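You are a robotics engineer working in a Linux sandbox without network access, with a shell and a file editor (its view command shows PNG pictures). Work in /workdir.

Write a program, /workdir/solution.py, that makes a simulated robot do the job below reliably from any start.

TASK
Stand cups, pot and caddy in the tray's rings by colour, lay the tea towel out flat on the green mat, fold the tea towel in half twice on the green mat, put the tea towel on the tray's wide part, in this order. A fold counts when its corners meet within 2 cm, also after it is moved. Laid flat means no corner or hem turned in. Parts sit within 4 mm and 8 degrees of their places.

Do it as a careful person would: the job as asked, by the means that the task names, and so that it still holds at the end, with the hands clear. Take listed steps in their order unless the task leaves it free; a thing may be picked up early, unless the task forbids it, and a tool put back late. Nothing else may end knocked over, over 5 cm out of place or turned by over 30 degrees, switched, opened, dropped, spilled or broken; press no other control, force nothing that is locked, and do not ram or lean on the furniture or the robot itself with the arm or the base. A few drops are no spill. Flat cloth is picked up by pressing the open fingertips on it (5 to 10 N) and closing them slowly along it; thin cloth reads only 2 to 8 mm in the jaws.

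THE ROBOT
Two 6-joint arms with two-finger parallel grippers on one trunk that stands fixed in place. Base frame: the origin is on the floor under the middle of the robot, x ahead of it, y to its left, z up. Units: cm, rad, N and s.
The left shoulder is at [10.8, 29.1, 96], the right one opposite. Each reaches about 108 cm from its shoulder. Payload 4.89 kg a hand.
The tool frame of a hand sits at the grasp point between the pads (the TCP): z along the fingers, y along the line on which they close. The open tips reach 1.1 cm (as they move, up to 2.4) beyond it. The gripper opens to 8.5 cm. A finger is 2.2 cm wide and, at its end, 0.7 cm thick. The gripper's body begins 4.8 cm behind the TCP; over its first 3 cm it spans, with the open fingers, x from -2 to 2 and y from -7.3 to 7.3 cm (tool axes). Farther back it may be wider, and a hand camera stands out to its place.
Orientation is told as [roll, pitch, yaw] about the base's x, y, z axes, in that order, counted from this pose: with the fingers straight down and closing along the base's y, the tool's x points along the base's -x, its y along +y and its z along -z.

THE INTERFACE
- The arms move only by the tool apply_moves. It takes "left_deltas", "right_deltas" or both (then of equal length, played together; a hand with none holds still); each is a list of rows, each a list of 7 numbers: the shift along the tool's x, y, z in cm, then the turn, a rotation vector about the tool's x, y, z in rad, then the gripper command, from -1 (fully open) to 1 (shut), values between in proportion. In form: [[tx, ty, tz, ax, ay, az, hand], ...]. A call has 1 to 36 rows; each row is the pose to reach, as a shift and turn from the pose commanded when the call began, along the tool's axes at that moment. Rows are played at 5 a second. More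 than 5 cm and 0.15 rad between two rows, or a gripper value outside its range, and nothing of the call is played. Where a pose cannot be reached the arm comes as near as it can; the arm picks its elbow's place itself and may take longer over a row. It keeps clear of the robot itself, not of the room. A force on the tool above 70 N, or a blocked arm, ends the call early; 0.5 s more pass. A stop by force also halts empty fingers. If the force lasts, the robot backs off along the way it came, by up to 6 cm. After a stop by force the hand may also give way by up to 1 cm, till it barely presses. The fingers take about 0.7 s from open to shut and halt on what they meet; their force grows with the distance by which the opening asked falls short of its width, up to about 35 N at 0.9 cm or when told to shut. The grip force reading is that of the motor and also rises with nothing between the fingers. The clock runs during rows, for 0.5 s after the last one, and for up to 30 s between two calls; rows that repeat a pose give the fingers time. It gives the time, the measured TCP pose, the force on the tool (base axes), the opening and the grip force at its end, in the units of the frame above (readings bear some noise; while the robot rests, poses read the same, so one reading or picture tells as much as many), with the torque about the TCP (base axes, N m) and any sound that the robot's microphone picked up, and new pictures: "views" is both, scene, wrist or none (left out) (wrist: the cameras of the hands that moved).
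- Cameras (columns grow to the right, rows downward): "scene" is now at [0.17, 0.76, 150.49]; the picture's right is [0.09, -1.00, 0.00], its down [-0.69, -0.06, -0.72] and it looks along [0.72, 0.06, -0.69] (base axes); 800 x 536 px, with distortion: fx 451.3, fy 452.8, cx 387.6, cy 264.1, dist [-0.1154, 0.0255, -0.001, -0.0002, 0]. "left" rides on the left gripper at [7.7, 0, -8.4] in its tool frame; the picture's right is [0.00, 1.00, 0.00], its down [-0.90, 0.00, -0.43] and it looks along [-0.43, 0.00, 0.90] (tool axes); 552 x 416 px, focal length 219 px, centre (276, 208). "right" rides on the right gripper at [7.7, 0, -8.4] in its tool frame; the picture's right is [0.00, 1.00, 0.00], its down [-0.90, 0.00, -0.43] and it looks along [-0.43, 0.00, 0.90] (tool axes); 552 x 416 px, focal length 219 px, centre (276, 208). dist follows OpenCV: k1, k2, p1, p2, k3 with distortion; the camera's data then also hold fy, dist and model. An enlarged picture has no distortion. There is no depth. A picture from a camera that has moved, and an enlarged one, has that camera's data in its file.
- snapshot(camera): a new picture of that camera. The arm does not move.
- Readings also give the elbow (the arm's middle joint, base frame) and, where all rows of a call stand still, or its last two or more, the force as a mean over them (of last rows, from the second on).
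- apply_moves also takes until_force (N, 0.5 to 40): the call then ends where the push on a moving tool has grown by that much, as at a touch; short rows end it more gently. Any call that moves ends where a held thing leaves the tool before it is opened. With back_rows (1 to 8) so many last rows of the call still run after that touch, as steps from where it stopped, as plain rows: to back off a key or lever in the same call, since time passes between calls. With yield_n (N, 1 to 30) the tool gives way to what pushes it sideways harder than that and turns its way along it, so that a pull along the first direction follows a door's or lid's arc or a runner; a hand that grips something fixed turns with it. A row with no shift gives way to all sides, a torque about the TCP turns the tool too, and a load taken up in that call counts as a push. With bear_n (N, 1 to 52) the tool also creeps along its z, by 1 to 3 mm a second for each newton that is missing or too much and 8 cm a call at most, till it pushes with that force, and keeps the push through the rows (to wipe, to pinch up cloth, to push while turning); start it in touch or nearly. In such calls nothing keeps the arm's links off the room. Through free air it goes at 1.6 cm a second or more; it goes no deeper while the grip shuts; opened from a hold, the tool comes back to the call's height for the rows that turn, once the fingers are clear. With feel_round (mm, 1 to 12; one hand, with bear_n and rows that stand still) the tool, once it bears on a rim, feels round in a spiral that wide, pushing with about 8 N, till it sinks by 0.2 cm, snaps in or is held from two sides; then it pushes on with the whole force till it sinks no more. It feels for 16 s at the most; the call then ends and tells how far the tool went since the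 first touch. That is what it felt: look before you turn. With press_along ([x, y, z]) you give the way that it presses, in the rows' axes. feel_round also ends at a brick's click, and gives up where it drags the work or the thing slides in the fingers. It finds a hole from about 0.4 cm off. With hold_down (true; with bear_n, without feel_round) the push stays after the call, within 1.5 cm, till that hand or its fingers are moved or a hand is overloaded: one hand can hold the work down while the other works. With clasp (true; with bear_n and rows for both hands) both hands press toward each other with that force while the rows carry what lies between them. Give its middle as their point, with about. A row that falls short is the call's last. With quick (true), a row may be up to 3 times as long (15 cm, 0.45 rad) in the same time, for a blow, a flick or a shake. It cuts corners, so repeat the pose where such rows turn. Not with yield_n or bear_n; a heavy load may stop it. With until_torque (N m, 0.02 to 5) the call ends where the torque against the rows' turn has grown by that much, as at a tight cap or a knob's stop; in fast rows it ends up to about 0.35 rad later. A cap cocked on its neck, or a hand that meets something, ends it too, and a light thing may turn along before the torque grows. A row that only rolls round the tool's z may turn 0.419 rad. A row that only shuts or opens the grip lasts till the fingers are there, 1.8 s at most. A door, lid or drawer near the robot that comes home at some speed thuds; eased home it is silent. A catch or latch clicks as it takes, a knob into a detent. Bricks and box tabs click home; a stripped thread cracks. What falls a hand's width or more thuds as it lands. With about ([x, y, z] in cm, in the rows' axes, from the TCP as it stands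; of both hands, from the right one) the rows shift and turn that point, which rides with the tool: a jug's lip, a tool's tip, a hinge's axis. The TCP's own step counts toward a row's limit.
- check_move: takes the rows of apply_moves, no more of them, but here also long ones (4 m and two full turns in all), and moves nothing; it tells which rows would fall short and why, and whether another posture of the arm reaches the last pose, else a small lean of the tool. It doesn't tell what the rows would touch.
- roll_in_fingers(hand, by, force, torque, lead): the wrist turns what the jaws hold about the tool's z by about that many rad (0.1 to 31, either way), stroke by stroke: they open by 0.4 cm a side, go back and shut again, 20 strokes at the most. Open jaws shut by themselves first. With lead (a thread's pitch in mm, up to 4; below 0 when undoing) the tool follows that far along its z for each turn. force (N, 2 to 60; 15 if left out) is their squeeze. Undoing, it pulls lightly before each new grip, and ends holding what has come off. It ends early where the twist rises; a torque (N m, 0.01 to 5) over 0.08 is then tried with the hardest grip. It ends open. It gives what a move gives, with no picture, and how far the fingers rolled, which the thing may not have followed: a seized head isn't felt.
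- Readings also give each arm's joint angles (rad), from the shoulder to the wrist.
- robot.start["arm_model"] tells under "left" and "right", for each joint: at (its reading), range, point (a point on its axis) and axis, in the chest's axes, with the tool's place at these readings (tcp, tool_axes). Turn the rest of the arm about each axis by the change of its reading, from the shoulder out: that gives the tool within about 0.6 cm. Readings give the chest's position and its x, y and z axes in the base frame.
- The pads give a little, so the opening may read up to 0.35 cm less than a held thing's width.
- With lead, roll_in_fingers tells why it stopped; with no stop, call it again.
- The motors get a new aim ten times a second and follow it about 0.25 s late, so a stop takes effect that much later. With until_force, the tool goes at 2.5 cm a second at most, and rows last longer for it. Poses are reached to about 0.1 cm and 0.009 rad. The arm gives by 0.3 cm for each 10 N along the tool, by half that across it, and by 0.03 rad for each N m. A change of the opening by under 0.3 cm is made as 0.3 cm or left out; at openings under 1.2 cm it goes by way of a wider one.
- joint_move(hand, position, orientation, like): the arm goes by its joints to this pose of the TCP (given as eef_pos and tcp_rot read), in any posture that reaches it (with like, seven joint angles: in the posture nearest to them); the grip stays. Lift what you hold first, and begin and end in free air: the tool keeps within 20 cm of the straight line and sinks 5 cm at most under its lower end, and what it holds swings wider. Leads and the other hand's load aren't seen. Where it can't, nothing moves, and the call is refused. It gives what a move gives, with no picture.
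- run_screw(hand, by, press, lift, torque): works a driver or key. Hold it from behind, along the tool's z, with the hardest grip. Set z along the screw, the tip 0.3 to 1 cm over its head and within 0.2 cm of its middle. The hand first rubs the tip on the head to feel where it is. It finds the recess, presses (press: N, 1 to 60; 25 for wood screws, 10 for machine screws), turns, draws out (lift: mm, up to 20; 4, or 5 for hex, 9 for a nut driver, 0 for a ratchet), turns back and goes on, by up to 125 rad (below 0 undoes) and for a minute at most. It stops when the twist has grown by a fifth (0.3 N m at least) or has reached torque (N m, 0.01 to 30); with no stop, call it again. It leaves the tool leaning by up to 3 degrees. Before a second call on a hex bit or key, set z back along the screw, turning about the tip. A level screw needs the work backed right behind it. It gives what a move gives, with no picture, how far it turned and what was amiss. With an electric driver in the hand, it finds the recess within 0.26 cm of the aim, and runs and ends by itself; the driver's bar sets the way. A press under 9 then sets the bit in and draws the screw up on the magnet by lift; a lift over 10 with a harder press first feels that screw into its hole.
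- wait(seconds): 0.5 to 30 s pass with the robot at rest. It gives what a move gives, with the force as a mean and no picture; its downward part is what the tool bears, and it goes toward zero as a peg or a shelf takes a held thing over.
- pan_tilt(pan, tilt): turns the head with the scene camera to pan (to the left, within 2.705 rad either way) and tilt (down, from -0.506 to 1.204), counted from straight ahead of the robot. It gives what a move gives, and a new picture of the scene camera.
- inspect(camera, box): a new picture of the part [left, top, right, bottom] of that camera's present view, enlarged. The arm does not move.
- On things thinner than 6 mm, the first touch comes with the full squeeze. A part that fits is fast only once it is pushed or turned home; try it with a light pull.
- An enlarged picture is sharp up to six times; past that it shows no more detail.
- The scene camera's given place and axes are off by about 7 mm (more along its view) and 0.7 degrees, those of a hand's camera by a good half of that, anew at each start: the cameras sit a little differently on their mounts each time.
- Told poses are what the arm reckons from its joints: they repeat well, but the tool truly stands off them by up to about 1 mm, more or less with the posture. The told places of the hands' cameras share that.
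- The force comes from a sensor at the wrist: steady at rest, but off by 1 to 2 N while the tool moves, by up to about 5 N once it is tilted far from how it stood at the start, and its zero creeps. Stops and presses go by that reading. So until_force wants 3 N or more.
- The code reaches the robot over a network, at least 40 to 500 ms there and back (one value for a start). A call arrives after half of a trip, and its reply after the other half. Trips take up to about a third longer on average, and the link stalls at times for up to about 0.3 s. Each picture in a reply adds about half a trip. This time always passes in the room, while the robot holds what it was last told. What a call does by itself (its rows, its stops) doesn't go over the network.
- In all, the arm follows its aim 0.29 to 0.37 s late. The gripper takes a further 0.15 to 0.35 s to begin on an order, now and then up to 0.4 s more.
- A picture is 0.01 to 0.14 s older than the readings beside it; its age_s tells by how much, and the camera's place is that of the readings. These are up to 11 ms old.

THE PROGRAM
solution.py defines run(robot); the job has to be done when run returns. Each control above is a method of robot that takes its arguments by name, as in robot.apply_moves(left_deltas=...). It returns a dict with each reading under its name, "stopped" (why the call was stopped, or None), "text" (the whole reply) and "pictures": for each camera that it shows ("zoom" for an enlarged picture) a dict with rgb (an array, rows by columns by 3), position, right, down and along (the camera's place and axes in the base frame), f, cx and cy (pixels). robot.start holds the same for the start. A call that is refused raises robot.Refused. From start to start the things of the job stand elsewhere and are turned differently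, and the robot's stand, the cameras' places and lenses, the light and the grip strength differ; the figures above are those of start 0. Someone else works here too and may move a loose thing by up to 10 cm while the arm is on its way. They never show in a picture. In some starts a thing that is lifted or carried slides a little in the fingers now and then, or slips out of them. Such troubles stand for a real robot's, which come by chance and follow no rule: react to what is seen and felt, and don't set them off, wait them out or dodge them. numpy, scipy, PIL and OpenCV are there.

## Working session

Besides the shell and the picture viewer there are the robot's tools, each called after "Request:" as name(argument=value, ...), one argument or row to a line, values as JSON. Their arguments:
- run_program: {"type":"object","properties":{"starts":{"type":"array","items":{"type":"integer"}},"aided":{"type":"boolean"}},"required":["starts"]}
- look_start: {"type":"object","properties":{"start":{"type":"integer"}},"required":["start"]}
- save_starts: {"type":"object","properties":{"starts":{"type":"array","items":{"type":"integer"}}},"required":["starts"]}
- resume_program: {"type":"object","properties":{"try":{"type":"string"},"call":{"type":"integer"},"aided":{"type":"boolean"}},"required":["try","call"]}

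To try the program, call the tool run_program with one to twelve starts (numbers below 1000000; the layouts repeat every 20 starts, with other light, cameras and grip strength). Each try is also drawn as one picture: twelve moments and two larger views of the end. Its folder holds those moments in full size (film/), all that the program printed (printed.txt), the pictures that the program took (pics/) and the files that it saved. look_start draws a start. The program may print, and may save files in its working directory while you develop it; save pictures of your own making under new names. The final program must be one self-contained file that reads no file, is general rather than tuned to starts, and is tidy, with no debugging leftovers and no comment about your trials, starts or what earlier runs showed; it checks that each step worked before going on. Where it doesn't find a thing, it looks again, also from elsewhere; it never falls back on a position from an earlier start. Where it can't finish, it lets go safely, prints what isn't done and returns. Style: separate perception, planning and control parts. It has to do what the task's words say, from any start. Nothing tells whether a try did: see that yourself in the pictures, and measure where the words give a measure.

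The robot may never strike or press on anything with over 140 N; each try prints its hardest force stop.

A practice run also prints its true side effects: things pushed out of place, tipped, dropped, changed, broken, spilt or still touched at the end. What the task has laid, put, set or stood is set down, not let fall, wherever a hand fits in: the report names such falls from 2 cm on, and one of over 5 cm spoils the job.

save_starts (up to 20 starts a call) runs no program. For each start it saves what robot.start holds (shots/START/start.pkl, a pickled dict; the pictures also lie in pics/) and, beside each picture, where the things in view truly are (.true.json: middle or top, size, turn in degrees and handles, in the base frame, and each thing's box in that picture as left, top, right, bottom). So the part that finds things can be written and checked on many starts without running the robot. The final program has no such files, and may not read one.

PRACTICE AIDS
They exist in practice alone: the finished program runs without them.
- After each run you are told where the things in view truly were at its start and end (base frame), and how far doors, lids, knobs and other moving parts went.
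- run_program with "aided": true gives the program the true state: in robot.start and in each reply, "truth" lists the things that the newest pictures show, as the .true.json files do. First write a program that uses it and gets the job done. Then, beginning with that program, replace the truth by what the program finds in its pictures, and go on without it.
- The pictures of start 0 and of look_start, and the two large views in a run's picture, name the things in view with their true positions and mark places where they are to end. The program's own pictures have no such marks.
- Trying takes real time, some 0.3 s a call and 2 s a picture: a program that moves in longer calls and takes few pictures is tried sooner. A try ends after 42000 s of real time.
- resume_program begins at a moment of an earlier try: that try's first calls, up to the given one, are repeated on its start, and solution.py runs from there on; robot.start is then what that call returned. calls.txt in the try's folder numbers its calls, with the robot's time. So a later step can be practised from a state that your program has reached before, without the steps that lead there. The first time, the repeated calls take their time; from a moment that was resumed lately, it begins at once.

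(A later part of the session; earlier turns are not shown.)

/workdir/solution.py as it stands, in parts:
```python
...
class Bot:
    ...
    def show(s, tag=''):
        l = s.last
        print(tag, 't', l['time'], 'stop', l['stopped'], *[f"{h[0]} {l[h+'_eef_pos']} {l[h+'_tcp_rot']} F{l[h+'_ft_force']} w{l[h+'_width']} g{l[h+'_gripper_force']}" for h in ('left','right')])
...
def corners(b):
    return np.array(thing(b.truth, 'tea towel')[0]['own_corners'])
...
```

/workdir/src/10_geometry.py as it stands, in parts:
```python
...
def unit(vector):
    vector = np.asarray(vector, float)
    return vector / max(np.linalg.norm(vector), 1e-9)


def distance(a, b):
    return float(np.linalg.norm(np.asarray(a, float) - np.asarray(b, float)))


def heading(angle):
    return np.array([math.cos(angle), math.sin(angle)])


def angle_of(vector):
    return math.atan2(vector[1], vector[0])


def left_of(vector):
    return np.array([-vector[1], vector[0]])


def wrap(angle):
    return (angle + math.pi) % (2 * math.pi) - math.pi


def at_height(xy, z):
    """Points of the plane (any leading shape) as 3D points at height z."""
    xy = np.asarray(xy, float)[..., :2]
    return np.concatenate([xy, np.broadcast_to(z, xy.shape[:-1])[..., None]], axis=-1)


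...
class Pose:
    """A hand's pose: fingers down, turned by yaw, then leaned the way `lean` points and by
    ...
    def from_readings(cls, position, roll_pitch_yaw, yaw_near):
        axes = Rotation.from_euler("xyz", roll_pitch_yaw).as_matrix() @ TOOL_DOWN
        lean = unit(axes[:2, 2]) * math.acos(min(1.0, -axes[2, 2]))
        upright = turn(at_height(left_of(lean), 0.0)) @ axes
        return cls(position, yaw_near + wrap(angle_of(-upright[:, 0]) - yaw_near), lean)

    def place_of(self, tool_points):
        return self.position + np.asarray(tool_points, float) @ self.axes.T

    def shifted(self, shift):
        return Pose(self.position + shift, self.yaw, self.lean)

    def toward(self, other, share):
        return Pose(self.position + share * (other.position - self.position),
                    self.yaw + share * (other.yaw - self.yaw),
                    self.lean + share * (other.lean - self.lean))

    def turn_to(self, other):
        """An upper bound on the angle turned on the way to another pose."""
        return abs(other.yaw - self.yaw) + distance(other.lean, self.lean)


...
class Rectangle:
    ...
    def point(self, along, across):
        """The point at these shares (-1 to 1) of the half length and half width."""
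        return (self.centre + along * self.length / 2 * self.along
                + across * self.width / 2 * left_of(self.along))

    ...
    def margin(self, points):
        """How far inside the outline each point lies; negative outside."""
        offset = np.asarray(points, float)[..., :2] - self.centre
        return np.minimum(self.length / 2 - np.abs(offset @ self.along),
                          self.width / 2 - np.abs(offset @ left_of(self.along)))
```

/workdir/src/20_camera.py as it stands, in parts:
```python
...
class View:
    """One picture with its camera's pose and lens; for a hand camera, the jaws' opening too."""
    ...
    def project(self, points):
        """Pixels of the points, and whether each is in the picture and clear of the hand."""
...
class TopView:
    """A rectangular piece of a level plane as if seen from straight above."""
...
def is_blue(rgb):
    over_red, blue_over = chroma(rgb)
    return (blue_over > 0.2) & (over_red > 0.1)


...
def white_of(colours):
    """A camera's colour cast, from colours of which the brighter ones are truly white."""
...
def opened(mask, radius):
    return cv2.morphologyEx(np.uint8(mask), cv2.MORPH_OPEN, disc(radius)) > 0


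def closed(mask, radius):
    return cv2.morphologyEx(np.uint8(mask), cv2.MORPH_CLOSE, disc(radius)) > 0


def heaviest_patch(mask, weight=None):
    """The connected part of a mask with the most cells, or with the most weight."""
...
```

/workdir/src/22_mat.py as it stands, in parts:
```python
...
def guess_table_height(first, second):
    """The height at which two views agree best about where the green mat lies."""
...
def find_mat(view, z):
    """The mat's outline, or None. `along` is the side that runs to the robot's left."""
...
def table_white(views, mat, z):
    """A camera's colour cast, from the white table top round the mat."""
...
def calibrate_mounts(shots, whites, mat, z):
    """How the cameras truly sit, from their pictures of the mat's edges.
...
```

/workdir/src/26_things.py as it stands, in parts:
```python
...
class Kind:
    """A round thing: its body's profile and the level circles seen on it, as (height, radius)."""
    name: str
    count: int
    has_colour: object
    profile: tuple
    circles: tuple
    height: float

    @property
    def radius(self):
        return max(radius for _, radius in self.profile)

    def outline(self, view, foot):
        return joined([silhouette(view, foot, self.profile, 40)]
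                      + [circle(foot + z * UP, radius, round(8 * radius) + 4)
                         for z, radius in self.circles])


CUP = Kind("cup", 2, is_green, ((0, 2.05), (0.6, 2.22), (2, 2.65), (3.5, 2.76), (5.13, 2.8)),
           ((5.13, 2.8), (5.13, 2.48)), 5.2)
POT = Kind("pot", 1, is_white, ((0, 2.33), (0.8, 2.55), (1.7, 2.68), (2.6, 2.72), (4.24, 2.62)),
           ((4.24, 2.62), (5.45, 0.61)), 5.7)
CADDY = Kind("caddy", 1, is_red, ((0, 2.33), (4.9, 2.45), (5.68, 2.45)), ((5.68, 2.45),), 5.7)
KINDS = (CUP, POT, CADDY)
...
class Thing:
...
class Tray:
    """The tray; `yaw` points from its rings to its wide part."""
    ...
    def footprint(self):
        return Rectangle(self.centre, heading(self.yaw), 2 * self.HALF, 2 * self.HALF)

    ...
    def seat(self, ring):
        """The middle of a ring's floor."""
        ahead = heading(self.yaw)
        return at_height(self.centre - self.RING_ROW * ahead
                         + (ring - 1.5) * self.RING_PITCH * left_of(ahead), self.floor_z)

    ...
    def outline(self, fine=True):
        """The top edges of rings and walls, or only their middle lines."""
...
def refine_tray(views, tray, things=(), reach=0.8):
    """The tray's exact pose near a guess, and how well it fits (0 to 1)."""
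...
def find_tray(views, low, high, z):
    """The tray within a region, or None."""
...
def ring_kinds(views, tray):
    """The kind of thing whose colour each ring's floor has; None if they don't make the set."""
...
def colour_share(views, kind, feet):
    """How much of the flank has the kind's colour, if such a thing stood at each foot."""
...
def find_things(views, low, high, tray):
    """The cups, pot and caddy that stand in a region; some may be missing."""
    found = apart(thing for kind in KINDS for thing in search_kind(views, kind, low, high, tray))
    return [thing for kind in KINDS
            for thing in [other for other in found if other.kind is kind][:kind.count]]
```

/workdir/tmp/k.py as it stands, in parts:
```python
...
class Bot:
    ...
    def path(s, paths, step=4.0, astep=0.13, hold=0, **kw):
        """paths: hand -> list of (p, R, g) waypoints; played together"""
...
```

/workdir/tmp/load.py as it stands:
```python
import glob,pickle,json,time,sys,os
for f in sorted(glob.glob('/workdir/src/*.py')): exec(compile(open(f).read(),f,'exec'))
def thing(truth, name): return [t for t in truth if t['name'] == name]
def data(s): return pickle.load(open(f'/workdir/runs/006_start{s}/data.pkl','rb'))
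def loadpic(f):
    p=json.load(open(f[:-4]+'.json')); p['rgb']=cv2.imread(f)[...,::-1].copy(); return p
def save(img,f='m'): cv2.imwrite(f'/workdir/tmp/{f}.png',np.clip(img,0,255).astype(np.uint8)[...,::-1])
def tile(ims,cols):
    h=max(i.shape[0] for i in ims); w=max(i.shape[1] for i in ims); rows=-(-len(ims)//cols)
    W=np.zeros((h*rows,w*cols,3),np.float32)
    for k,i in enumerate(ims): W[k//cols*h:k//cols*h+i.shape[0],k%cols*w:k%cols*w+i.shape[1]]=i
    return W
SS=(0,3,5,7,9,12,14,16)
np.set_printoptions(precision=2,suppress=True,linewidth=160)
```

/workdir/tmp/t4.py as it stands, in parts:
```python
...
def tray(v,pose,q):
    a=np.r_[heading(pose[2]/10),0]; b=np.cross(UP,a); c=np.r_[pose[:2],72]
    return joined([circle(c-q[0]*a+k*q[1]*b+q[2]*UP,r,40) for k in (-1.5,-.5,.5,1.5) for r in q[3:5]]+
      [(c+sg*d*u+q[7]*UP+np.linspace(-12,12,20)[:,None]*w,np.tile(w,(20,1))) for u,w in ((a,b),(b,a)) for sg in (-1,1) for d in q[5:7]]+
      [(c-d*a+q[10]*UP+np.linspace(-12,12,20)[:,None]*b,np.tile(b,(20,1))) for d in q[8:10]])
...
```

```bash
cd /workdir; cat > src/40_reach.py <<'E'

# ======================================================================================
# Planning: what the arms reach, and the hand's shape
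# ======================================================================================

HANDS = ("left", "right")
CAMERA_PLACE = np.array([7.7, 0.0, -8.4])
CAMERA_AXES = np.array([[0.0, 1.0, 0.0], [-0.903, 0.0, -0.43], [-0.43, 0.0, 0.903]])
CAMERA_AIM = np.array([-0.243, 0.0, 0.97])
FINGER_HALF_WIDTH, FINGER_THICKNESS = 1.1, 0.75


class Trouble(Exception):
    """A step cannot go on as it was planned."""


class Arm:
    """Which poses one arm can take, from the robot's description of its joints."""

    def __init__(self, start, hand):
        model = start["arm_model"][hand]
        points, axes = np.array(model["point"], float), np.array(model["axis"], float)
        tcp, fingers = np.array(model["tcp"], float), np.array(model["tool_axes"][2], float)
        links = np.diff(points[[1, 3, 4]], axis=0)
        self.base = points[0] + start["chest position"]
        self.span = np.linalg.norm(np.cross(links, axes[1]), axis=1).sum()
        self.wrist_length = abs((points[6] - points[5]) @ axes[5])
        self.hand_length = (tcp - points[5]) @ fingers
        self.side_offset = (tcp - self.hand_length * fingers - points[0]) @ axes[1]
        self.roll_limit = model["range"][6][1] - 0.15
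        self.turns_yaw = np.array([axes[0, 2], 0, 0, 0, 0, 0, axes[6, 2]])

    def rough_yaw(self, joint_angles):
        """The hand's yaw with its whole turns, which the orientation alone doesn't tell."""
        return float(self.turns_yaw @ joint_angles)

    def outward(self, place):
        return unit(place[:2] - self.base[:2])

    def reaches(self, pose, spare=1.2):
        fingers = pose.axes[:, 2]
        wrist = pose.position - self.hand_length * fingers - self.base
        azimuth = angle_of(wrist) - math.asin(self.side_offset / max(math.hypot(*wrist[:2]), 20))
        hinge = at_height(left_of(heading(azimuth)), 0.0)
        forearm_end = wrist - self.wrist_length * unit(np.cross(fingers, hinge))
        stretch = np.linalg.norm(np.cross(forearm_end, hinge))
        return stretch < self.span - spare and abs(pose.yaw - azimuth) < self.roll_limit

    def placing(self, tool_point, place, yaw, lean=(0.0, 0.0)):
        """The pose that puts a tool point at a place, leaned outward as far as that takes."""
        for extra in np.arange(0.0, 1.2, 0.04):
            pose = Pose.placing(tool_point, place, yaw, lean + extra * self.outward(place))
            if self.reaches(pose):
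                return pose
        raise Trouble(f"{np.round(place)} is out of reach")

    def viewpoint(self, target, standoff, yaw=0.0, tilt=0.0):
        """A pose from which the hand's camera has the target in view, clear of the fingers."""
        return self.placing(CAMERA_PLACE + standoff * CAMERA_AIM, target, yaw, tilt * heading(yaw))


def tip_reach(opening):
    """How far the fingertips stand out beyond the TCP."""
    return math.sqrt(5.7 ** 2 - (opening / 2 - 0.5) ** 2) - 3.3


def hand_shape(opening):
    """The hand as balls in tool axes: their centres and radii."""
    tip, inner = tip_reach(opening), opening / 2
    balls = [(x, side * (inner + y), tip - back, 0.0) for side in (-1, 1)
             for x in (-FINGER_HALF_WIDTH, 0.0, FINGER_HALF_WIDTH)
             for y in (0.0, FINGER_THICKNESS) for back in (0.0, 1.2, 2.4, 3.6)]
    balls += [(x, side * (inner + y), tip - back, 0.7) for side in (-1, 1) for x in (-0.7, 0.7)
              for y, back in ((1.0, 4.4), (1.8, 5.4), (2.4, 6.8))]
    balls += [(0.0, y, -6.8, 2.0) for y in np.linspace(-inner - 1, inner + 1, 5)]
    balls += [(0.0, 0.0, z, 4.2) for z in (-11.0, -15.0, -19.0)] + [(0.0, 0.0, -24.0, 6.0)]
    balls += [(CAMERA_PLACE[0], y, CAMERA_PLACE[2] - 1.0, 2.8) for y in (-1.0, 1.0)]
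    balls = np.array(balls)
    return balls[:, :3], balls[:, 3]


def path_rows(paths, pace):
    """Poses for each row along the hands' paths, evenly spaced and gentle at both ends."""
    rows = {hand: [] for hand in paths}
    legs = len(next(iter(paths.values()))) - 1
    for leg in range(legs):
        ends = {hand: path[leg:leg + 2] for hand, path in paths.items()}
        count = math.ceil(max(max(distance(a.position, b.position) / pace, a.turn_to(b) / 0.14)
                              for a, b in ends.values()) + 1e-6)
        marks = list(np.arange(1.0, count + 1))
        if count > 1:
            marks = [0.4] * (leg == 0) + marks[:-1] + [count - 0.4] * (leg == legs - 1) + marks[-1:]
        for hand, (a, b) in ends.items():
            rows[hand] += [a.toward(b, mark / count) for mark in marks]
    return rows
E
cat > src/42_grasps.py <<'E'

# ======================================================================================
# Planning: how to hold a round thing on its way to a ring
# ======================================================================================

PAD_POINT = np.array([0.0, 0.0, 0.9])
CARRY_HEIGHT = 7.2
PICK_GAP, RELEASE_GAP, SQUEEZE = 1.6, 0.6, 0.7


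@dataclass
class Grasp:
    """Jaws round an upright thing, leaned about their closing line so that it stays upright."""
    yaw: float
    lean: float
    lift: float = 0.0

    def pose(self, foot):
        height = 1.95 + self.lift + math.cos(self.lean) + FINGER_HALF_WIDTH * abs(math.sin(self.lean))
        return Pose.placing(PAD_POINT, foot + height * UP, self.yaw, self.lean * heading(self.yaw))


class Obstacles:
    """What stands on the table: the tray, upright things and the heaped towel."""

    def __init__(self, tray, things, towel_spots):
        self.tray = tray
        self.posts = np.array([[*thing.foot[:2], thing.kind.radius, thing.foot[2] + thing.kind.height]
                               for thing in things]).reshape(-1, 4)
        self.soft_posts = np.array([[*spot, 1.5, tray.table_z + 5.0]
                                    for spot in towel_spots]).reshape(-1, 4)

    @staticmethod
    def room(aside, above):
        return np.hypot(np.maximum(aside, 0), np.maximum(above, 0)) + np.minimum(
            np.maximum(aside, above), 0)

    def room_to_posts(self, posts, centres, radii):
        aside = np.linalg.norm(centres[:, None, :2] - posts[:, :2], axis=2) - posts[:, 2]
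        room = self.room(aside, centres[:, 2:] - posts[:, 3]) - radii[:, None]
        return room.min(initial=math.inf)

    def crowding(self, pose, shape):
        """A cost for how near the hand comes to anything; infinite where it would touch."""
        centres, radii = pose.place_of(shape[0]), shape[1]
        heights = centres[:, 2] - self.tray.table_z
        to_tray = self.room(-self.tray.footprint.margin(centres), heights - Tray.HEIGHT)
        to_things = self.room_to_posts(self.posts, centres, radii)
        to_flats = (np.minimum(to_tray, heights) - radii).min()
        if min(to_things, to_flats) < 0.25:
            return math.inf
        return (0.5 / min(to_things, 1.8) + 0.1 / min(to_flats, 0.6)
                + 0.15 * max(0.0, -self.room_to_posts(self.soft_posts, centres, radii)))


def plan_carry(arm, thing, goal, obstacles):
    """The cheapest way to bring a thing to a goal: cost, grasp at its place, grasp at the goal."""
    def options(foot, gap, lean, lift):
        shape = hand_shape(2 * thing.kind.radius + gap)
        rise = (obstacles.tray.table_z + CARRY_HEIGHT - foot[2]) * UP
        for yaw in np.arange(-3.2, 3.2, 0.16):
            grasp = Grasp(yaw, lean, lift)
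            pose = grasp.pose(foot)
            if arm.reaches(pose.shifted(rise), 1.5) and arm.reaches(pose, 1.5):
                cost = obstacles.crowding(pose, shape) + 0.04 * abs(yaw)
                if cost < math.inf:
                    yield cost, grasp

    best = (math.inf, None, None)
    for lean, lift in sorted(itertools.product(np.arange(-0.9, 0.91, 0.1), (0.0, 0.6)),
                             key=lambda pair: abs(pair[0])):
        extra = 1.2 * lean ** 2 + 0.5 * lift
        if extra < best[0]:
            ends = itertools.product(options(thing.foot, PICK_GAP, lean, lift),
                                     options(goal, RELEASE_GAP, lean, lift))
            plans = [(extra + a + b + 0.06 * abs(pick.yaw - place.yaw), pick, place)
                     for (a, pick), (b, place) in ends]
            best = min(plans + [best], key=lambda plan: plan[0])
    return best


def ring_order(arm, tray):
    """The rings along their row from the far end on, so that the hand needn't reach over any."""
    far_first = distance(tray.seat(0), arm.base) > distance(tray.seat(3), arm.base)
    return (0, 1, 2, 3) if far_first else (3, 2, 1, 0)
E
cat > tmp/t6.py <<'E'
exec(open('/workdir/tmp/load.py').read())
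NM={'small tea cup':CUP,'sugar pot':POT,'tea caddy':CADDY}
for s in range(20):
    T=json.load(open(f'shots/{s}/pics/000_scene.true.json'))['things']; st=pickle.load(open(f'shots/{s}/start.pkl','rb'))
    arm=Arm(st,'left'); t=thing(T,'tea tray')[0]; tr=Tray(np.array(t['centre'][:2]),math.radians(t['yaw']),72.)
    things=[Thing(NM[x['name']],np.r_[x['centre'][:2],72.]) for x in T if x['name'] in NM]
    if len(things)<4: print(s,'missing'); 
    kinds=[CUP,CUP,POT,CADDY]; done=[]; out=[]; t0=time.time()
    for r in ring_order(arm,tr):
        c=[(plan_carry(arm,x,tr.seat(r),Obstacles(tr,[o for o in things if o is not x],[])),x) for x in things if x.kind is kinds[r] and x not in done]
        if not c: continue
        (cost,a,b),x=min(c,key=lambda p:p[0][0])
        out.append(f"r{r} c{cost:.1f} l{a.lean:+.1f}/{a.lift} y{a.yaw:+.1f}>{b.yaw:+.1f}" if a else f'r{r} NONE')
        x.foot=tr.seat(r); done.append(x)
    print(s,' | '.join(out),round(time.time()-t0,1))
print(arm.__dict__, Arm(st,'right').__dict__)
E
python3 tmp/t6.py
```

```text
0 r3 c1.1 l+0.4/0.0 y+0.0>+0.0 | r2 c0.9 l+0.1/0.0 y+0.0>+0.0 | r1 c0.9 l-0.0/0.0 y+0.0>+0.0 | r0 c0.9 l+0.1/0.0 y+0.0>+0.0 4.2
1 r0 c0.9 l-0.0/0.0 y+0.0>+0.0 | r1 c1.0 l+0.1/0.0 y-1.1>-1.1 | r2 c1.0 l-0.0/0.0 y+1.0>+1.0 | r3 c1.0 l-0.0/0.0 y-1.1>-1.1 4.5
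2 r0 c0.9 l-0.0/0.0 y+0.0>+0.0 | r1 c1.0 l-0.0/0.0 y+1.0>+1.0 | r2 c1.0 l-0.0/0.0 y+1.0>+1.0 | r3 c1.0 l-0.0/0.0 y-1.1>-1.1 4.7
3 r0 c1.0 l+0.3/0.0 y+0.0>+0.0 | r1 c0.9 l+0.1/0.0 y+0.0>+0.0 | r2 c0.9 l-0.0/0.0 y+0.0>+0.0 | r3 c0.9 l-0.0/0.0 y+0.0>+0.0 3.1
4 r0 c1.5 l+0.7/0.0 y-0.8>-0.5 | r1 c1.0 l+0.3/0.0 y+0.0>+0.0 | r2 c0.9 l+0.1/0.0 y+0.0>+0.0 | r3 c0.9 l-0.0/0.0 y+0.0>+0.0 2.5
5 r0 c0.9 l-0.0/0.0 y+0.0>+0.0 | r1 c1.0 l+0.2/0.0 y-1.0>-1.0 | r2 c1.0 l-0.0/0.0 y-1.0>-1.0 | r3 c1.0 l-0.0/0.0 y-1.0>-1.0 3.2
6 r0 c0.9 l-0.0/0.0 y+0.0>+0.0 | r1 c1.0 l+0.2/0.0 y-1.1>-1.1 | r2 c1.0 l-0.0/0.0 y-1.0>-1.0 | r3 c1.0 l-0.0/0.0 y-1.1>-1.1 3.6
7 r0 c0.9 l-0.0/0.0 y+0.0>+0.0 | r1 c1.0 l-0.0/0.0 y-0.5>-1.0 | r2 c1.0 l-0.0/0.0 y-1.0>-1.0 | r3 c1.0 l-0.0/0.0 y-1.0>-1.0 3.2
8 r0 c0.9 l-0.0/0.0 y+0.0>+0.0 | r1 c1.0 l-0.0/0.0 y+1.0>+1.0 | r2 c1.0 l-0.0/0.0 y+1.0>+1.0 | r3 c1.0 l-0.0/0.0 y-1.1>-1.1 4.1
9 r0 c0.9 l-0.0/0.0 y+0.0>+0.0 | r1 c1.0 l+0.1/0.0 y-1.0>-1.0 | r2 c1.0 l-0.0/0.0 y-1.0>-1.0 | r3 c1.0 l-0.0/0.0 y-1.0>-1.0 4.2
10 r3 c0.9 l-0.0/0.0 y+0.0>+0.0 | r2 c1.0 l-0.0/0.0 y+1.0>+1.0 | r1 c1.0 l-0.0/0.0 y-1.1>-1.1 | r0 c1.0 l-0.0/0.0 y+1.0>+1.0 4.7
11 r0 c0.9 l-0.0/0.0 y+0.0>+0.0 | r1 c1.0 l-0.0/0.0 y-1.0>-1.0 | r2 c1.0 l-0.0/0.0 y-1.0>-1.0 | r3 c1.0 l-0.0/0.0 y-1.0>-1.0 4.8
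12 r3 c1.1 l+0.4/0.0 y+0.0>+0.0 | r2 c1.2 l+0.4/0.0 y-0.8>-0.8 | r1 c1.2 l+0.4/0.0 y-1.0>-1.0 | r0 c1.2 l+0.4/0.0 y-1.0>-1.0 3.3
13 r0 c0.9 l-0.0/0.0 y+0.0>+0.0 | r1 c1.0 l-0.0/0.0 y+1.0>+1.0 | r2 c1.0 l-0.0/0.0 y+1.0>+1.0 | r3 c1.0 l-0.0/0.0 y+1.0>+1.0 4.3
14 r3 c1.5 l+0.7/0.0 y-0.5>-0.5 | r2 c1.7 l+0.7/0.0 y-0.6>-0.6 | r1 c1.6 l+0.7/0.0 y-0.8>-0.8 | r0 c1.7 l+0.7/0.0 y-0.8>-0.8 3.4
15 r0 c0.9 l-0.0/0.0 y+0.0>+0.0 | r1 c1.0 l+0.1/0.0 y-1.0>-1.0 | r2 c1.0 l-0.0/0.0 y-1.0>-1.0 | r3 c1.0 l-0.0/0.0 y-1.0>-1.0 4.0
16 r0 c1.0 l+0.3/0.0 y+0.0>+0.0 | r1 c0.9 l-0.0/0.0 y+0.0>+0.0 | r2 c0.9 l-0.0/0.0 y+0.0>+0.0 | r3 c0.9 l-0.0/0.0 y+0.0>+0.0 2.7
17 r3 c1.2 l+0.5/0.0 y+0.5>+0.3 | r2 c0.9 l+0.2/0.0 y+0.0>+0.0 | r1 c0.9 l-0.0/0.0 y+0.0>+0.0 | r0 c0.9 l+0.1/0.0 y-0.2>-0.2 2.6
18 r0 c0.9 l-0.0/0.0 y+0.0>+0.0 | r1 c1.0 l-0.0/0.0 y-1.0>-1.0 | r2 c1.0 l-0.0/0.0 y-1.0>-1.0 | r3 c1.0 l-0.0/0.0 y-1.1>-1.1 2.8
19 r0 c0.9 l-0.0/0.0 y+0.0>+0.0 | r1 c1.0 l-0.0/0.0 y-0.8>-1.0 | r2 c1.0 l-0.0/0.0 y-1.0>-1.0 | r3 c1.0 l-0.0/0.0 y-1.0>-1.0 2.9
{'base': array([ 5.99, 41.98, 96.01]), 'span': np.float64(81.7062229042755), 'wrist_length': np.float64(9.994114), 'hand_length': np.float64(24.208788000000002), 'side_offset': np.float64(-13.401473319012203), 'roll_limit': 2.9043300000000003, 'turns_yaw': array([-1.,  0.,  0.,  0.,  0.,  0.,  1.])} {'base': array([  5.99, -42.02,  96.01]), 'span': np.float64(81.71124926518345), 'wrist_length': np.float64(9.996194), 'hand_length': np.float64(24.197466000000002), 'side_offset': np.float64(13.39969069726304), 'roll_limit': 2.9043300000000003, 'turns_yaw': array([ 1.,  0.,  0.,  0.,  0.,  0., -1.])}
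```

```bash
cd /workdir; cat > src/60_rig.py <<'E'

# ======================================================================================
# Control: arms, grippers and cameras
# ======================================================================================

BRISK, STEADY, GENTLE = 4.8, 3.0, 1.0
PARKED = {"left": Pose([48.0, 62.0, 104.0]), "right": Pose([50.0, -50.0, 104.0])}


class Rig:
    """The robot, commanded in poses of the base frame. Paces are in cm a row."""

    def __init__(self, robot):
        self.robot, self.reply = robot, robot.start
        self.arms = {hand: Arm(robot.start, hand) for hand in HANDS}
        self.asked = {hand: min(FULLY_OPEN, self.opening(hand)) for hand in HANDS}
        self.lenses = dict(robot.start["pictures"])
        self.mounts = {camera: np.zeros(6) for camera in self.lenses}
        self.whites = {camera: white_of(picture["rgb"]) for camera, picture in self.lenses.items()}

    def pose(self, hand):
        return Pose.from_readings(self.reply[hand + "_eef_pos"], self.reply[hand + "_tcp_rot"],
                                  self.arms[hand].rough_yaw(self.reply[hand + "_joint angles"]))

    def opening(self, hand):
        return self.reply[hand + "_width"]

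    def force(self, hand):
        return np.array(self.reply[hand + "_ft_force"], float)

    def tip(self, hand):
        return self.pose(hand).place_of(tip_reach(self.opening(hand)) * UP)

    def row(self, hand, base, pose):
        return [*map(float, (pose.position - base.position) @ base.axes),
                *map(float, Rotation.from_matrix(base.axes.T @ pose.axes).as_rotvec()),
                float(1 - 2 * self.asked[hand] / FULLY_OPEN)]

    def play(self, rows, **options):
        """Plays rows of poses, in as many calls as it takes; tells whether they all ran."""
        while len(next(iter(rows.values()))):
            bases = {hand: self.pose(hand) for hand in rows}
            count = min(len(list(itertools.takewhile(lambda pose: bases[hand].turn_to(pose) < 2.4,
                                                     rows[hand][:36]))) for hand in rows)
            self.reply = self.robot.apply_moves(
                **{hand + "_deltas": [self.row(hand, bases[hand], pose) for pose in poses[:count]]
                   for hand, poses in rows.items()}, **options)
            if self.reply["stopped"]:
                return False
            for hand, poses in rows.items():
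                if distance(self.pose(hand).position, poses[count - 1].position) > 1.5:
                    raise Trouble(f"the {hand} arm fell short of a pose")
            rows = {hand: poses[count:] for hand, poses in rows.items()}
        return True

    def move(self, paths, pace=BRISK):
        """Moves one hand or both together along lists of poses."""
        rows = path_rows({hand: [self.pose(hand), *path] for hand, path in paths.items()}, pace)
        if not self.play(rows):
            raise Trouble(self.reply["stopped"])

    def go(self, hand, *poses, pace=BRISK):
        self.move({hand: poses}, pace)

    def go_until_touch(self, hand, pose, pace, force=4.0):
        """Moves toward a pose; tells whether the hand met something on the way."""
        return not self.play(path_rows({hand: [self.pose(hand), pose]}, pace), until_force=force)

    def grip(self, hands, opening):
        """Sets the opening of the hands' jaws and waits for them."""
        self.asked.update({hand: opening for hand in hands})
        self.play({hand: [self.pose(hand)] for hand in hands})

    def rise(self, hands, z, pace=STEADY):
        """Lifts the hands that are lower than z straight up to that height."""
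        paths = {hand: [self.arms[hand].placing(np.zeros(3), at_height(pose.position, z), pose.yaw,
                                                pose.lean)]
                 for hand in hands for pose in [self.pose(hand)] if pose.position[2] < z - 1}
        if paths:
            self.move(paths, pace)

    def park(self, hands):
        self.move({hand: [PARKED[hand]] for hand in hands})

    def turn_head(self, pan, tilt):
        self.reply = self.robot.pan_tilt(pan=pan, tilt=tilt)
        self.lenses["scene"] = self.reply["pictures"]["scene"]

    def picture(self, camera, framing=None):
        """A new picture; enlarged round the points of framing, if they are given."""
        if framing is None:
            return self.robot.snapshot(camera=camera)["pictures"][camera]
        lens = self.lenses[camera]
        if camera in HANDS:
            pose = self.pose(camera)
            axes = zip(("right", "down", "along"), CAMERA_AXES @ pose.axes.T)
            lens = dict(lens, position=pose.place_of(CAMERA_PLACE), **dict(axes))
        pixels = View(lens, self.mounts[camera]).project(framing)[0]
        size = np.array(lens["rgb"].shape[1::-1])
        half = size / 2 * np.clip((np.ptp(pixels, axis=0) / size).max(), 0.17, 0.98)
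        middle = np.clip((pixels.min(axis=0) + pixels.max(axis=0)) / 2, half, size - half)
        box = [int(round(value)) for value in (*(middle - half), *(middle + half))]
        return self.robot.inspect(camera=camera, box=box)["pictures"]["zoom"]

    def look(self, camera, framing=None):
        return View(self.picture(camera, framing), self.mounts[camera], self.whites[camera],
                    self.opening(camera) if camera in HANDS else None)
E
cat > src/70_table.py <<'E'

# ======================================================================================
# The job: getting to know the table
# ======================================================================================

@dataclass
class Table:
    z: float
    mat: Rectangle

    @property
    def near_x(self):
        return self.mat.centre[0] - self.mat.width / 2

    @property
    def left_y(self):
        return self.mat.centre[1] + self.mat.length / 2

    @property
    def tray_side(self):
        """The corners of the region that holds the tray, the things and the heaped towel."""
        return self.mat.centre + (-32.0, 0.0), self.mat.centre + (32.0, 75.0)


def locate_mat(rig):
    """The mat and the table's rough height, looked for from several places if need be."""
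    for attempt, (x, y) in enumerate(((60.0, -15.0), (68.0, -35.0), (62.0, 0.0))):
        rig.move({"left": [PARKED["left"]], "right": [Pose([x, y, 108.0])]})
        from_hand = rig.look("right")
        rig.park(HANDS)
        if attempt:
            rig.turn_head(0.2 * (-1) ** attempt, 0.8)
        from_head = rig.look("scene")
        z = guess_table_height(from_head, from_hand)
        mat = z and find_mat(from_head, z)
        if mat:
            return Table(z, mat)
    raise Trouble("the green mat was not found")


def touch_table(rig, table):
    """The table's exact height, felt with the fingertips in the middle of the mat."""
    spot = table.mat.point(-0.3, 0.4)
    rig.grip(["right"], 3.0)

    def tip_at(z):
        return Pose.placing(tip_reach(3.0) * UP, at_height(spot, z), 0.0, (0.0, 0.0))

    rig.go("right", tip_at(table.z + 15), tip_at(table.z + 7))
    if not rig.go_until_touch("right", tip_at(table.z - 7), 0.4):
        raise Trouble("the table was not felt under the mat")
    rough = rig.tip("right")[2]
    rig.go("right", tip_at(rough + 1.0))
    free = rig.force("right")[2]
    rig.go_until_touch("right", tip_at(rough - 1.0), 0.1)
    z = rig.tip("right")[2] + 0.003 * max(0.0, rig.force("right")[2] - free)
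    rig.rise(["right"], z + 15)
    rig.grip(["right"], FULLY_OPEN)
    return z


def calibrate_cameras(rig, table):
    """Finds each camera's colour cast and true mounting; returns the mat's exact outline."""
    stations = ((44, 0.0, 0.0), (36, 1.2, -0.15), (30, 0.4, 0.4), (38, -1.2, -0.1), (32, -0.3, -0.35))
    shots = []
    for hand, target in (("right", table.mat.point(0.0, 0.45)), ("left", table.mat.point(0.75, 0.4))):
        for station in stations:
            rig.go(hand, rig.arms[hand].viewpoint(at_height(target, table.z), *station))
            shots.append((hand, rig.picture(hand)))
        rig.park([hand])
    shots.append(("scene", rig.picture("scene", at_height(1.05 * (
        table.mat.corners() - table.mat.centre) + table.mat.centre, table.z))))
    for camera in rig.whites:
        views = [View(picture, opening=FULLY_OPEN if camera in HANDS else None)
                 for name, picture in shots if name == camera]
        rig.whites[camera] = table_white(views, table.mat, table.z)
    mounts, mat, misfit = calibrate_mounts(shots, rig.whites, table.mat, table.z)
    if misfit > 1.0:
        raise Trouble("the cameras disagree about the mat")
    rig.mounts = mounts
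    return mat


def measure_table(rig):
    table = locate_mat(rig)
    table.z = touch_table(rig, table)
    rig.park(["right"])
    table.mat = find_mat(rig.look("scene"), table.z) or table.mat
    table.mat = calibrate_cameras(rig, table)
    return table
E
cat > src/72_tea_set.py <<'E'

# ======================================================================================
# The job: cups, pot and caddy into their rings
# ======================================================================================

@dataclass
class TeaSet:
    """The tray, the kind that each ring is meant for, and the things that were found."""
    tray: Tray
    kinds: list
    things: list
    towel_spots: np.ndarray

    def seated(self, ring):
        return next((thing for thing in self.things if thing.kind is self.kinds[ring]
                     and distance(thing.foot[:2], self.tray.seat(ring)[:2]) < 0.45), None)

    @property
    def loose(self):
        seated = [self.seated(ring) for ring in range(4)]
        return [thing for thing in self.things if thing not in seated]

    def obstacles_for(self, thing):
        return Obstacles(self.tray, [other for other in self.things if other is not thing],
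                         self.towel_spots)


def view_tray_side(rig, table, variant):
    """Views of the tray's side of the table from the head and from two places of the left hand."""
    low, high = table.tray_side
    middle = at_height([(low[0] + high[0]) / 2, table.left_y + 12], table.z)
    swing = 0.35 * (0, 1, -1)[variant % 3]
    rig.park(["left"])
    views = [rig.look("scene", at_height(list(itertools.product(
        (low[0] + 4, high[0] - 2), (table.left_y - 12, table.left_y + 42))), table.z))]
    for aside, yaw in ((8.0, swing - 0.5), (-8.0, swing + 0.5)):
        rig.go("left", rig.arms["left"].viewpoint(middle + (0, aside, 0), 38.0, yaw, 0.15))
        views.append(rig.look("left"))
    return views


def survey_tea_set(rig, table, variant, known=None):
    """Finds the tray and the things. Rings that things hide keep the kinds known before."""
    views = view_tray_side(rig, table, variant)
    tray, fit = refine_tray(views, known.tray, known.things) if known else (None, 0.0)
    tray = tray if fit > 0.5 else find_tray(views, *table.tray_side, table.z)
    kinds = tray and (known.kinds if known else ring_kinds(views, tray))
    if not kinds:
        raise Trouble("the tray and its rings were not found")
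    return TeaSet(tray, kinds, find_things(views, *table.tray_side, tray),
                  stripe_spots(views[0], *table.tray_side, table.z))


def pick_up(rig, thing, grasp, table):
    """Looks at the thing from close by, grips it and lifts it to the carrying height."""
    width, rise = 2 * thing.kind.radius, (table.z + CARRY_HEIGHT - thing.foot[2]) * UP
    rig.go("left", grasp.pose(thing.foot + rise))
    rig.grip(["left"], width + PICK_GAP)
    view = rig.look("left")
    seen = refine_thing([view], thing, 1.0)
    if seen.score < 0.4 or colour_share([view], thing.kind, seen.foot[None])[0] < 0.45:
        raise Trouble(f"the {thing.kind.name} is no longer where it was")
    thing.foot = seen.foot
    rig.go("left", grasp.pose(thing.foot + 4.5 * UP))
    if rig.go_until_touch("left", grasp.pose(thing.foot), 0.5, force=6.0):
        raise Trouble(f"the fingers met something above the {thing.kind.name}")
    rig.grip(["left"], width - SQUEEZE)
    rig.go("left", grasp.pose(thing.foot + rise), pace=2.0)
    if not holds_thing(rig, thing.kind):
        raise Trouble(f"the {thing.kind.name} is not in the fingers")


def holds_thing(rig, kind):
    return rig.opening("left") > rig.asked["left"] + 0.15 and rig.opening("left") < 2 * kind.radius + 0.2


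def lower_into_ring(rig, tea_set, thing, ring, grasp):
    """Steers the held thing over its ring by sight and lowers it till it stands on the floor."""
    others = [other for other in tea_set.things if other is not thing]
    in_hand = grasp.foot_in_hand
    for height in (CARRY_HEIGHT - Tray.FLOOR, 2.0, 1.5, 1.5, 1.5):
        rig.go("left", grasp.holding(in_hand, tea_set.tray.seat(ring) + height * UP),
               pace=STEADY if height > 2 else 1.5)
        view, pose = rig.look("left"), rig.pose("left")
        held = refine_thing([view], Thing(thing.kind, pose.place_of(in_hand)), 0.5, True)
        tray, fit = refine_tray([view], tea_set.tray, others + [held], reach=0.6)
        if fit < 0.35:
            raise Trouble("the tray is no longer where it was")
        tea_set.tray = tray
        if height > 2:
            continue
        seat = tray.seat(ring)
        rig.go("left", grasp.holding(in_hand, seat + 1.1 * UP), pace=0.5)
        rig.go_until_touch("left", grasp.holding(in_hand, seat - 0.5 * UP), 0.15)
        if rig.pose("left").place_of(in_hand)[2] < seat[2] + 0.35:
            return seat
    raise Trouble(f"the {thing.kind.name} does not go into its ring")


def let_go_of(rig, kind, table):
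    rig.grip(["left"], 2 * kind.radius + RELEASE_GAP)
    rig.go("left", rig.pose("left").shifted((CARRY_HEIGHT - Tray.FLOOR) * UP), pace=1.5)


def fill_ring(rig, table, tea_set, ring):
    """Brings the handiest loose thing of the ring's kind into the ring."""
    kind, arm = tea_set.kinds[ring], rig.arms["left"]
    plans = [(*plan_carry(arm, thing, tea_set.tray.seat(ring), tea_set.obstacles_for(thing)), thing)
             for thing in tea_set.loose if thing.kind is kind]
    cost, at_pick, at_ring, thing = min(plans, key=lambda plan: plan[0], default=(math.inf,) * 4)
    if cost == math.inf:
        raise Trouble(f"no {kind.name} was found within reach")
    pick_up(rig, thing, at_pick, table)
    try:
        thing.foot = lower_into_ring(rig, tea_set, thing, ring, at_ring)
    except Trouble:
        if holds_thing(rig, kind):
            put_back(rig, thing, at_pick, table)
        raise
    let_go_of(rig, kind, table)


def put_back(rig, thing, grasp, table):
    above = grasp.pose(at_height(thing.foot, table.z + CARRY_HEIGHT))
    rig.rise(["left"], above.position[2])
    rig.go("left", above, pace=STEADY)
    rig.go_until_touch("left", grasp.pose(thing.foot - 0.5 * UP), 0.3)
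    let_go_of(rig, thing.kind, table)


def seat_tea_set(rig, table, tea_set=None):
    """Fills the rings until a fresh look shows each thing in its own; returns that look."""
    for attempt in range(10):
        try:
            tea_set = survey_tea_set(rig, table, attempt, tea_set)
            empty = [ring for ring in ring_order(rig.arms["left"], tea_set.tray)
                     if not tea_set.seated(ring)]
            if not empty:
                return tea_set
            for ring in empty:
                fill_ring(rig, table, tea_set, ring)
        except Trouble as trouble:
            print(f"Looking again: {trouble}.")
        rig.rise(["left"], table.z + 22)
        rig.grip(["left"], FULLY_OPEN)
    raise Trouble("not all of the cups, pot and caddy could be stood in their rings")
E
python3 - <<'E'
import re
p='/workdir/src/42_grasps.py'; s=open(p).read()
old=s[s.index("    def pose(self, foot):"):s.index("class Obstacles")]
new='''    @property
    def foot_in_hand(self):
        """Where the thing's foot is meant to be, in tool axes."""
        sine, cosine = math.sin(self.lean), math.cos(self.lean)
        height = 1.95 + self.lift + cosine + FINGER_HALF_WIDTH * abs(sine)
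        return PAD_POINT + height * np.array([sine, 0.0, cosine])

    def holding(self, tool_point, place):
        return Pose.placing(tool_point, place, self.yaw, self.lean * heading(self.yaw))

    def pose(self, foot):
        return self.holding(self.foot_in_hand, foot)


'''
s=s.replace(old,new); open(p,'w').write(s)
E
cat > src/30_towel.py <<'E'

# ======================================================================================
# Perception: the towel
# ======================================================================================

def stripe_spots(view, low, high, z):
    """Places in a region where the towel's blue stripes are seen."""
    top = TopView(view, low, high, z + 2.0, 0.25)
    stripes = is_blue(top.rgb) & top.seen
    stripes &= ~opened(stripes, 8)
    spots = top.grid[stripes & heaviest_patch(closed(stripes, 12), stripes)]
    return 2.0 * np.unique(np.rint(spots / 2.0), axis=0)
E
cat > src/90_run.py <<'E'

def run(robot):
    rig = Rig(robot)
    table = measure_table(rig)
    seat_tea_set(rig, table)
E
cat > exp/dev.py <<'E'

# ---------------- development wrapper (not part of the final program) ----------------
import time as _time, pickle as _pickle, traceback as _tb, builtins as _b, os as _os
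np.set_printoptions(precision=2, suppress=True, linewidth=200)
_LOG = open('log.txt', 'a'); _T0 = _time.time(); TRUTH = {}
def log(*a): _b.print(*a, file=_LOG, flush=True)
def print(*a): log('PRINT', *a); _b.print(*a)
class _Spy:
    def __init__(s, robot):
        s.r = robot; s.start = robot.start; s.Refused = robot.Refused; s.n = 0; s.pics = 0; s.note(robot.start)
    def note(s, reply):
        t = reply.get('truth')
        if t:
            TRUTH['all'] = t
            for x in t: TRUTH[x['name']] = x
    def __getattr__(s, name):
        def call(**kw):
            s.n += 1; r = getattr(s.r, name)(**kw); s.note(r)
            if name in ('snapshot', 'inspect'):
                s.pics += 1; t = TRUTH.get('tea towel', {})
                log(f"{s.n:3d} pic {kw['camera']}", 'towel', t.get('own_corners'), t.get('lies_open'), t.get('top_z'))
            else:
                hs = [h for h in HANDS if h + '_deltas' in kw]
                n = len(kw[hs[0] + '_deltas']) if hs else 0
                log(f"{s.n:3d} real {_time.time()-_T0:4.0f} t {r['time']:5.1f} n{n}", *[f"{h[0]} {r[h+'_eef_pos']} {np.array(r[h+'_tcp_rot'])} F{r[h+'_ft_force']} w{r[h+'_width']} g{r[h+'_gripper_force']}" for h in hs],
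                    (r['stopped'] or '')[:70], *[x[:150] for x in r['text'].split('\n') if 'reach' in x or 'short' in x or 'sound' in x])
            return r
        return call
def _traced(name, show):
    f = globals().get(name)
    if f is None: return
    def g(*a, **k):
        r = f(*a, **k)
        try: log('   >', name, show(r, *a))
        except Exception as e: log('   >', name, 'show failed', e)
        return r
    globals()[name] = g
_NM = {'cup': 'small tea cup', 'pot': 'sugar pot', 'caddy': 'tea caddy'}
def _err(t):
    c = [x for x in TRUTH.get('all', []) if x['name'] == _NM[t.kind.name]]
    if not c: return ''
    x = min(c, key=lambda x: distance(x['centre'][:2], t.foot[:2]))
    return f"err {t.foot - np.r_[x['centre'][:2], x['foot_top_z'][0]]} tilt {x['tilt']}"
def _terr(t):
    x = TRUTH.get('tea tray')
    return x and f"err {t.centre - x['centre'][:2]} {math.degrees(wrap(t.yaw - math.radians(x['yaw']))):.1f}"
_depth = [0]
_traced('touch_table', lambda r, *a: r)
_traced('calibrate_mounts', lambda r, *a: r)
_traced('survey_tea_set', lambda r, *a: [(t.kind.name, t.foot, round(t.score, 2), _err(t)) for t in r.things])
_traced('refine_tray', lambda r, *a: (r[0].centre, round(r[1], 2), _terr(r[0])))
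_traced('plan_carry', lambda r, *a: r)
_rt = refine_thing
def refine_thing(views, *a, **k):
    r = _rt(views, *a, **k)
    if len(views) == 1: log('   > refine_thing', r.kind.name, r.foot, 'from', a[0].foot, round(r.score, 2), _err(r))
    return r
if _os.path.exists('/workdir/exp/dev_extra.py'): pass
#EXTRA#
_run = run
def run(robot):
    try: _run(_Spy(robot))
    except BaseException:
        log(_tb.format_exc()); raise
    log('END real', round(_time.time() - _T0))
E
sed -i '/dev_extra/d' exp/dev.py
cat > build.sh <<'E'
#!/bin/bash
# ./build.sh -> final solution.py ; ./build.sh dev [extra.py] -> with logging wrapper
cd /workdir
cat src/*.py > solution.py
if [ "$1" = dev ]; then
  sed '/^#EXTRA#/,$d' exp/dev.py >> solution.py
  shift; for f in "$@"; do cat "$f" >> solution.py; done
  sed '1,/^#EXTRA#/d' exp/dev.py >> solution.py
fi
python3 -m py_compile solution.py && wc -l solution.py; rm -rf __pycache__
E
chmod +x build.sh; ./build.sh dev; python3 - <<'E'
exec(open('/workdir/tmp/load.py').read())
g=Grasp(0.7,0.5); p=g.pose(np.array([80,30,72.])); print(p.place_of(PAD_POINT), p.place_of(g.foot_in_hand))
E
```

```text
1355 solution.py
[80.   30.   75.35] [80. 30. 72.]
```

Request:
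run_program(
  starts=[0,2,14,3],
  aided=true,
)

```text
start 0: the program ran to its end; ended at 338 s after 159 calls; force stops 0; side effects: none; picture: runs/007_start0/film.png
truly, at the start (base frame, cm): tea tray middle [95.0, 37.6, 73.0], turned -90.0 degrees; small tea cup middle [75.8, 15.7, 74.6], turned 102.0 degrees; small tea cup middle [94.4, 15.8, 74.6], turned -115.0 degrees; sugar pot middle [66.0, 18.6, 74.8], turned -113.0 degrees; tea caddy middle [85.2, 15.7, 74.8], turned 167.0 degrees; tea towel middle [72.8, 36.7, 73.8], its own corners [[71.5, 49.4, 72.2], [67.0, 41.7, 72.1], [78.2, 22.4, 72.1], [68.9, 30.4, 74.0]], 19% lying open; green mat top [89.0, -15.2, 72.0], turned -90.0 degrees; tray's wide part top [95.0, 33.8, 72.6], turned -90.0 degrees
truly, at the end (base frame, cm): tea tray middle [95.0, 37.6, 73.0], turned -90.0 degrees; small tea cup middle [91.8, 47.6, 75.2], turned 103.0 degrees; small tea cup middle [84.9, 47.7, 75.2], turned -115.0 degrees; sugar pot middle [98.5, 47.7, 75.4], turned -117.0 degrees; tea caddy middle [105.3, 47.5, 75.4], turned 167.0 degrees; tea towel middle [72.8, 36.7, 73.8], its own corners [[71.5, 49.4, 72.2], [67.0, 41.7, 72.1], [78.2, 22.4, 72.1], [68.9, 30.4, 74.0]], 19% lying open; green mat top [89.0, -15.2, 72.0], turned -90.0 degrees; tray's wide part top [95.0, 33.8, 72.6], turned -90.0 degrees; folded yellow t-shirt middle [73.8, -61.4, 75.1], turned 1.0 degrees; folded yellow t-shirt middle [73.5, -61.6, 73.0], turned -1.0 degrees
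Looking again: the pot does not go into its ring.
Looking again: the cup is no longer where it was.

start 2: the program ran to its end; ended at 249 s after 110 calls; force stops 0; side effects: none; picture: runs/007_start2/film.png
truly, at the start (base frame, cm): tea tray middle [94.6, 36.7, 73.0], turned -1.0 degrees; small tea cup middle [65.4, 13.2, 74.6], turned 105.0 degrees; small tea cup middle [90.3, 16.1, 74.6], turned -85.0 degrees; sugar pot middle [59.0, 22.5, 74.8], turned 96.0 degrees; tea caddy middle [74.7, 17.9, 74.8], turned -87.0 degrees; tea towel middle [71.5, 35.4, 74.0], its own corners [[70.4, 47.9, 72.1], [65.5, 40.0, 72.1], [78.4, 23.5, 72.1], [79.6, 26.5, 72.1]], 21% lying open; green mat top [84.0, -15.2, 72.0], turned -90.0 degrees; tray's wide part top [98.3, 36.6, 72.6], turned -1.0 degrees
truly, at the end (base frame, cm): tea tray middle [94.6, 36.7, 73.0], turned -1.0 degrees; small tea cup middle [84.2, 26.7, 75.2], turned 105.0 degrees; small tea cup middle [84.3, 33.6, 75.2], turned -85.0 degrees; sugar pot middle [84.5, 40.4, 75.4], turned 97.0 degrees; tea caddy middle [84.7, 47.0, 75.4], turned -87.0 degrees; tea towel middle [71.5, 35.4, 74.0], its own corners [[70.4, 47.9, 72.1], [65.5, 40.0, 72.1], [78.4, 23.5, 72.1], [79.6, 26.5, 72.1]], 21% lying open; green mat top [84.0, -15.2, 72.0], turned -90.0 degrees; tray's wide part top [98.3, 36.6, 72.6], turned -1.0 degrees; folded yellow t-shirt middle [68.8, -61.4, 75.1], turned 1.0 degrees; folded yellow t-shirt middle [68.5, -61.6, 73.0], turned -1.0 degrees

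start 14: the program crashed; ended at 842 s after 416 calls; force stops 0; side effects: none; picture: runs/007_start14/film.png
truly, at the start (base frame, cm): tea tray middle [97.4, 33.9, 73.0], turned -172.0 degrees; small tea cup middle [70.0, 8.6, 74.6], turned -100.0 degrees; small tea cup middle [100.8, 8.0, 74.6], turned -52.0 degrees; sugar pot middle [60.7, 8.7, 74.8], turned -104.0 degrees; tea caddy middle [83.4, 12.1, 74.8], turned -80.0 degrees; tea towel middle [64.4, 33.1, 74.2], its own corners [[65.9, 44.4, 72.1], [59.7, 38.7, 72.1], [69.9, 19.7, 72.2], [67.9, 27.8, 73.5]], 20% lying open; green mat top [84.0, -20.2, 72.0], turned -90.0 degrees; tray's wide part top [93.7, 33.4, 72.6], turned -172.0 degrees
truly, at the end (base frame, cm): tea tray middle [97.4, 33.9, 73.0], turned -172.0 degrees; small tea cup middle [70.0, 8.6, 74.6], turned -100.0 degrees; small tea cup middle [100.8, 8.0, 74.6], turned -52.0 degrees; sugar pot middle [60.7, 8.7, 74.8], turned -104.0 degrees; tea caddy middle [83.2, 11.2, 74.8], turned -85.0 degrees; tea towel middle [64.4, 33.1, 74.2], its own corners [[65.9, 44.4, 72.1], [59.7, 38.7, 72.1], [69.9, 19.7, 72.2], [67.9, 27.8, 73.5]], 20% lying open; green mat top [84.0, -20.2, 72.0], turned -90.0 degrees; tray's wide part top [93.7, 33.4, 72.6], turned -172.0 degrees; folded yellow t-shirt middle [68.8, -66.4, 75.1], turned 1.0 degrees; folded yellow t-shirt middle [68.5, -66.6, 73.0], turned -1.0 degrees
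Looking again: the caddy does not go into its ring.
Looking again: the caddy does not go into its ring.
Looking again: the caddy does not go into its ring.
Looking again: the caddy does not go into its ring.
Looking again: the caddy does not go into its ring.
Looking again: the caddy does not go into its ring.
Looking again: the caddy does not go into its ring.
Looking again: the caddy does not go into its ring.
Looking again: the caddy does not go into its ring.
Looking again: the caddy does not go into its ring.
Traceback (most recent call last):
  File "solution.py", line 1352, in run
    try: _run(_Spy(robot))
         ~~~~^^^^^^^^^^^^^
  File "solution.py", line 1292, in run
    seat_tea_set(rig, table)
    ~~~~~~~~~~~~^^^^^^^^^^^^
  File "solution.py", line 1287, in seat_tea_set
    raise Trouble("not all of the cups, pot and caddy could be stood in their rings")
<run_path>.Trouble: not all of the cups, pot and caddy could be stood in their rings

start 3: the program ran to its end; ended at 210 s after 110 calls; force stops 0; side effects: none; picture: runs/007_start3/film.png
truly, at the start (base frame, cm): tea tray middle [90.5, 37.1, 73.0], turned 92.0 degrees; small tea cup middle [60.5, 14.2, 74.6], turned -172.0 degrees; small tea cup middle [93.8, 12.9, 74.6], turned 128.0 degrees; sugar pot middle [55.6, 24.3, 74.8], turned 93.0 degrees; tea caddy middle [71.9, 14.7, 74.8], turned -165.0 degrees; tea towel middle [59.7, 38.3, 74.0], its own corners [[57.7, 50.1, 72.1], [54.4, 41.3, 72.1], [66.4, 24.8, 72.3], [54.9, 34.2, 73.0]], 19% lying open; green mat top [79.0, -15.2, 72.0], turned -90.0 degrees; tray's wide part top [90.3, 40.8, 72.6], turned 92.0 degrees
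truly, at the end (base frame, cm): tea tray middle [90.5, 37.1, 73.0], turned 92.0 degrees; small tea cup middle [100.9, 27.4, 75.2], turned -172.0 degrees; small tea cup middle [94.1, 27.1, 75.2], turned 128.0 degrees; sugar pot middle [87.4, 26.9, 75.4], turned 94.0 degrees; tea caddy middle [80.5, 26.7, 75.4], turned -165.0 degrees; tea towel middle [59.7, 38.3, 74.0], its own corners [[57.7, 50.1, 72.1], [54.4, 41.3, 72.1], [66.4, 24.8, 72.3], [54.9, 34.2, 73.0]], 19% lying open; green mat top [79.0, -15.2, 72.0], turned -90.0 degrees; tray's wide part top [90.3, 40.8, 72.6], turned 92.0 degrees; folded yellow t-shirt middle [63.8, -61.4, 75.1], turned 1.0 degrees; folded yellow t-shirt middle [63.5, -61.6, 73.0], turned -1.0 degrees
```

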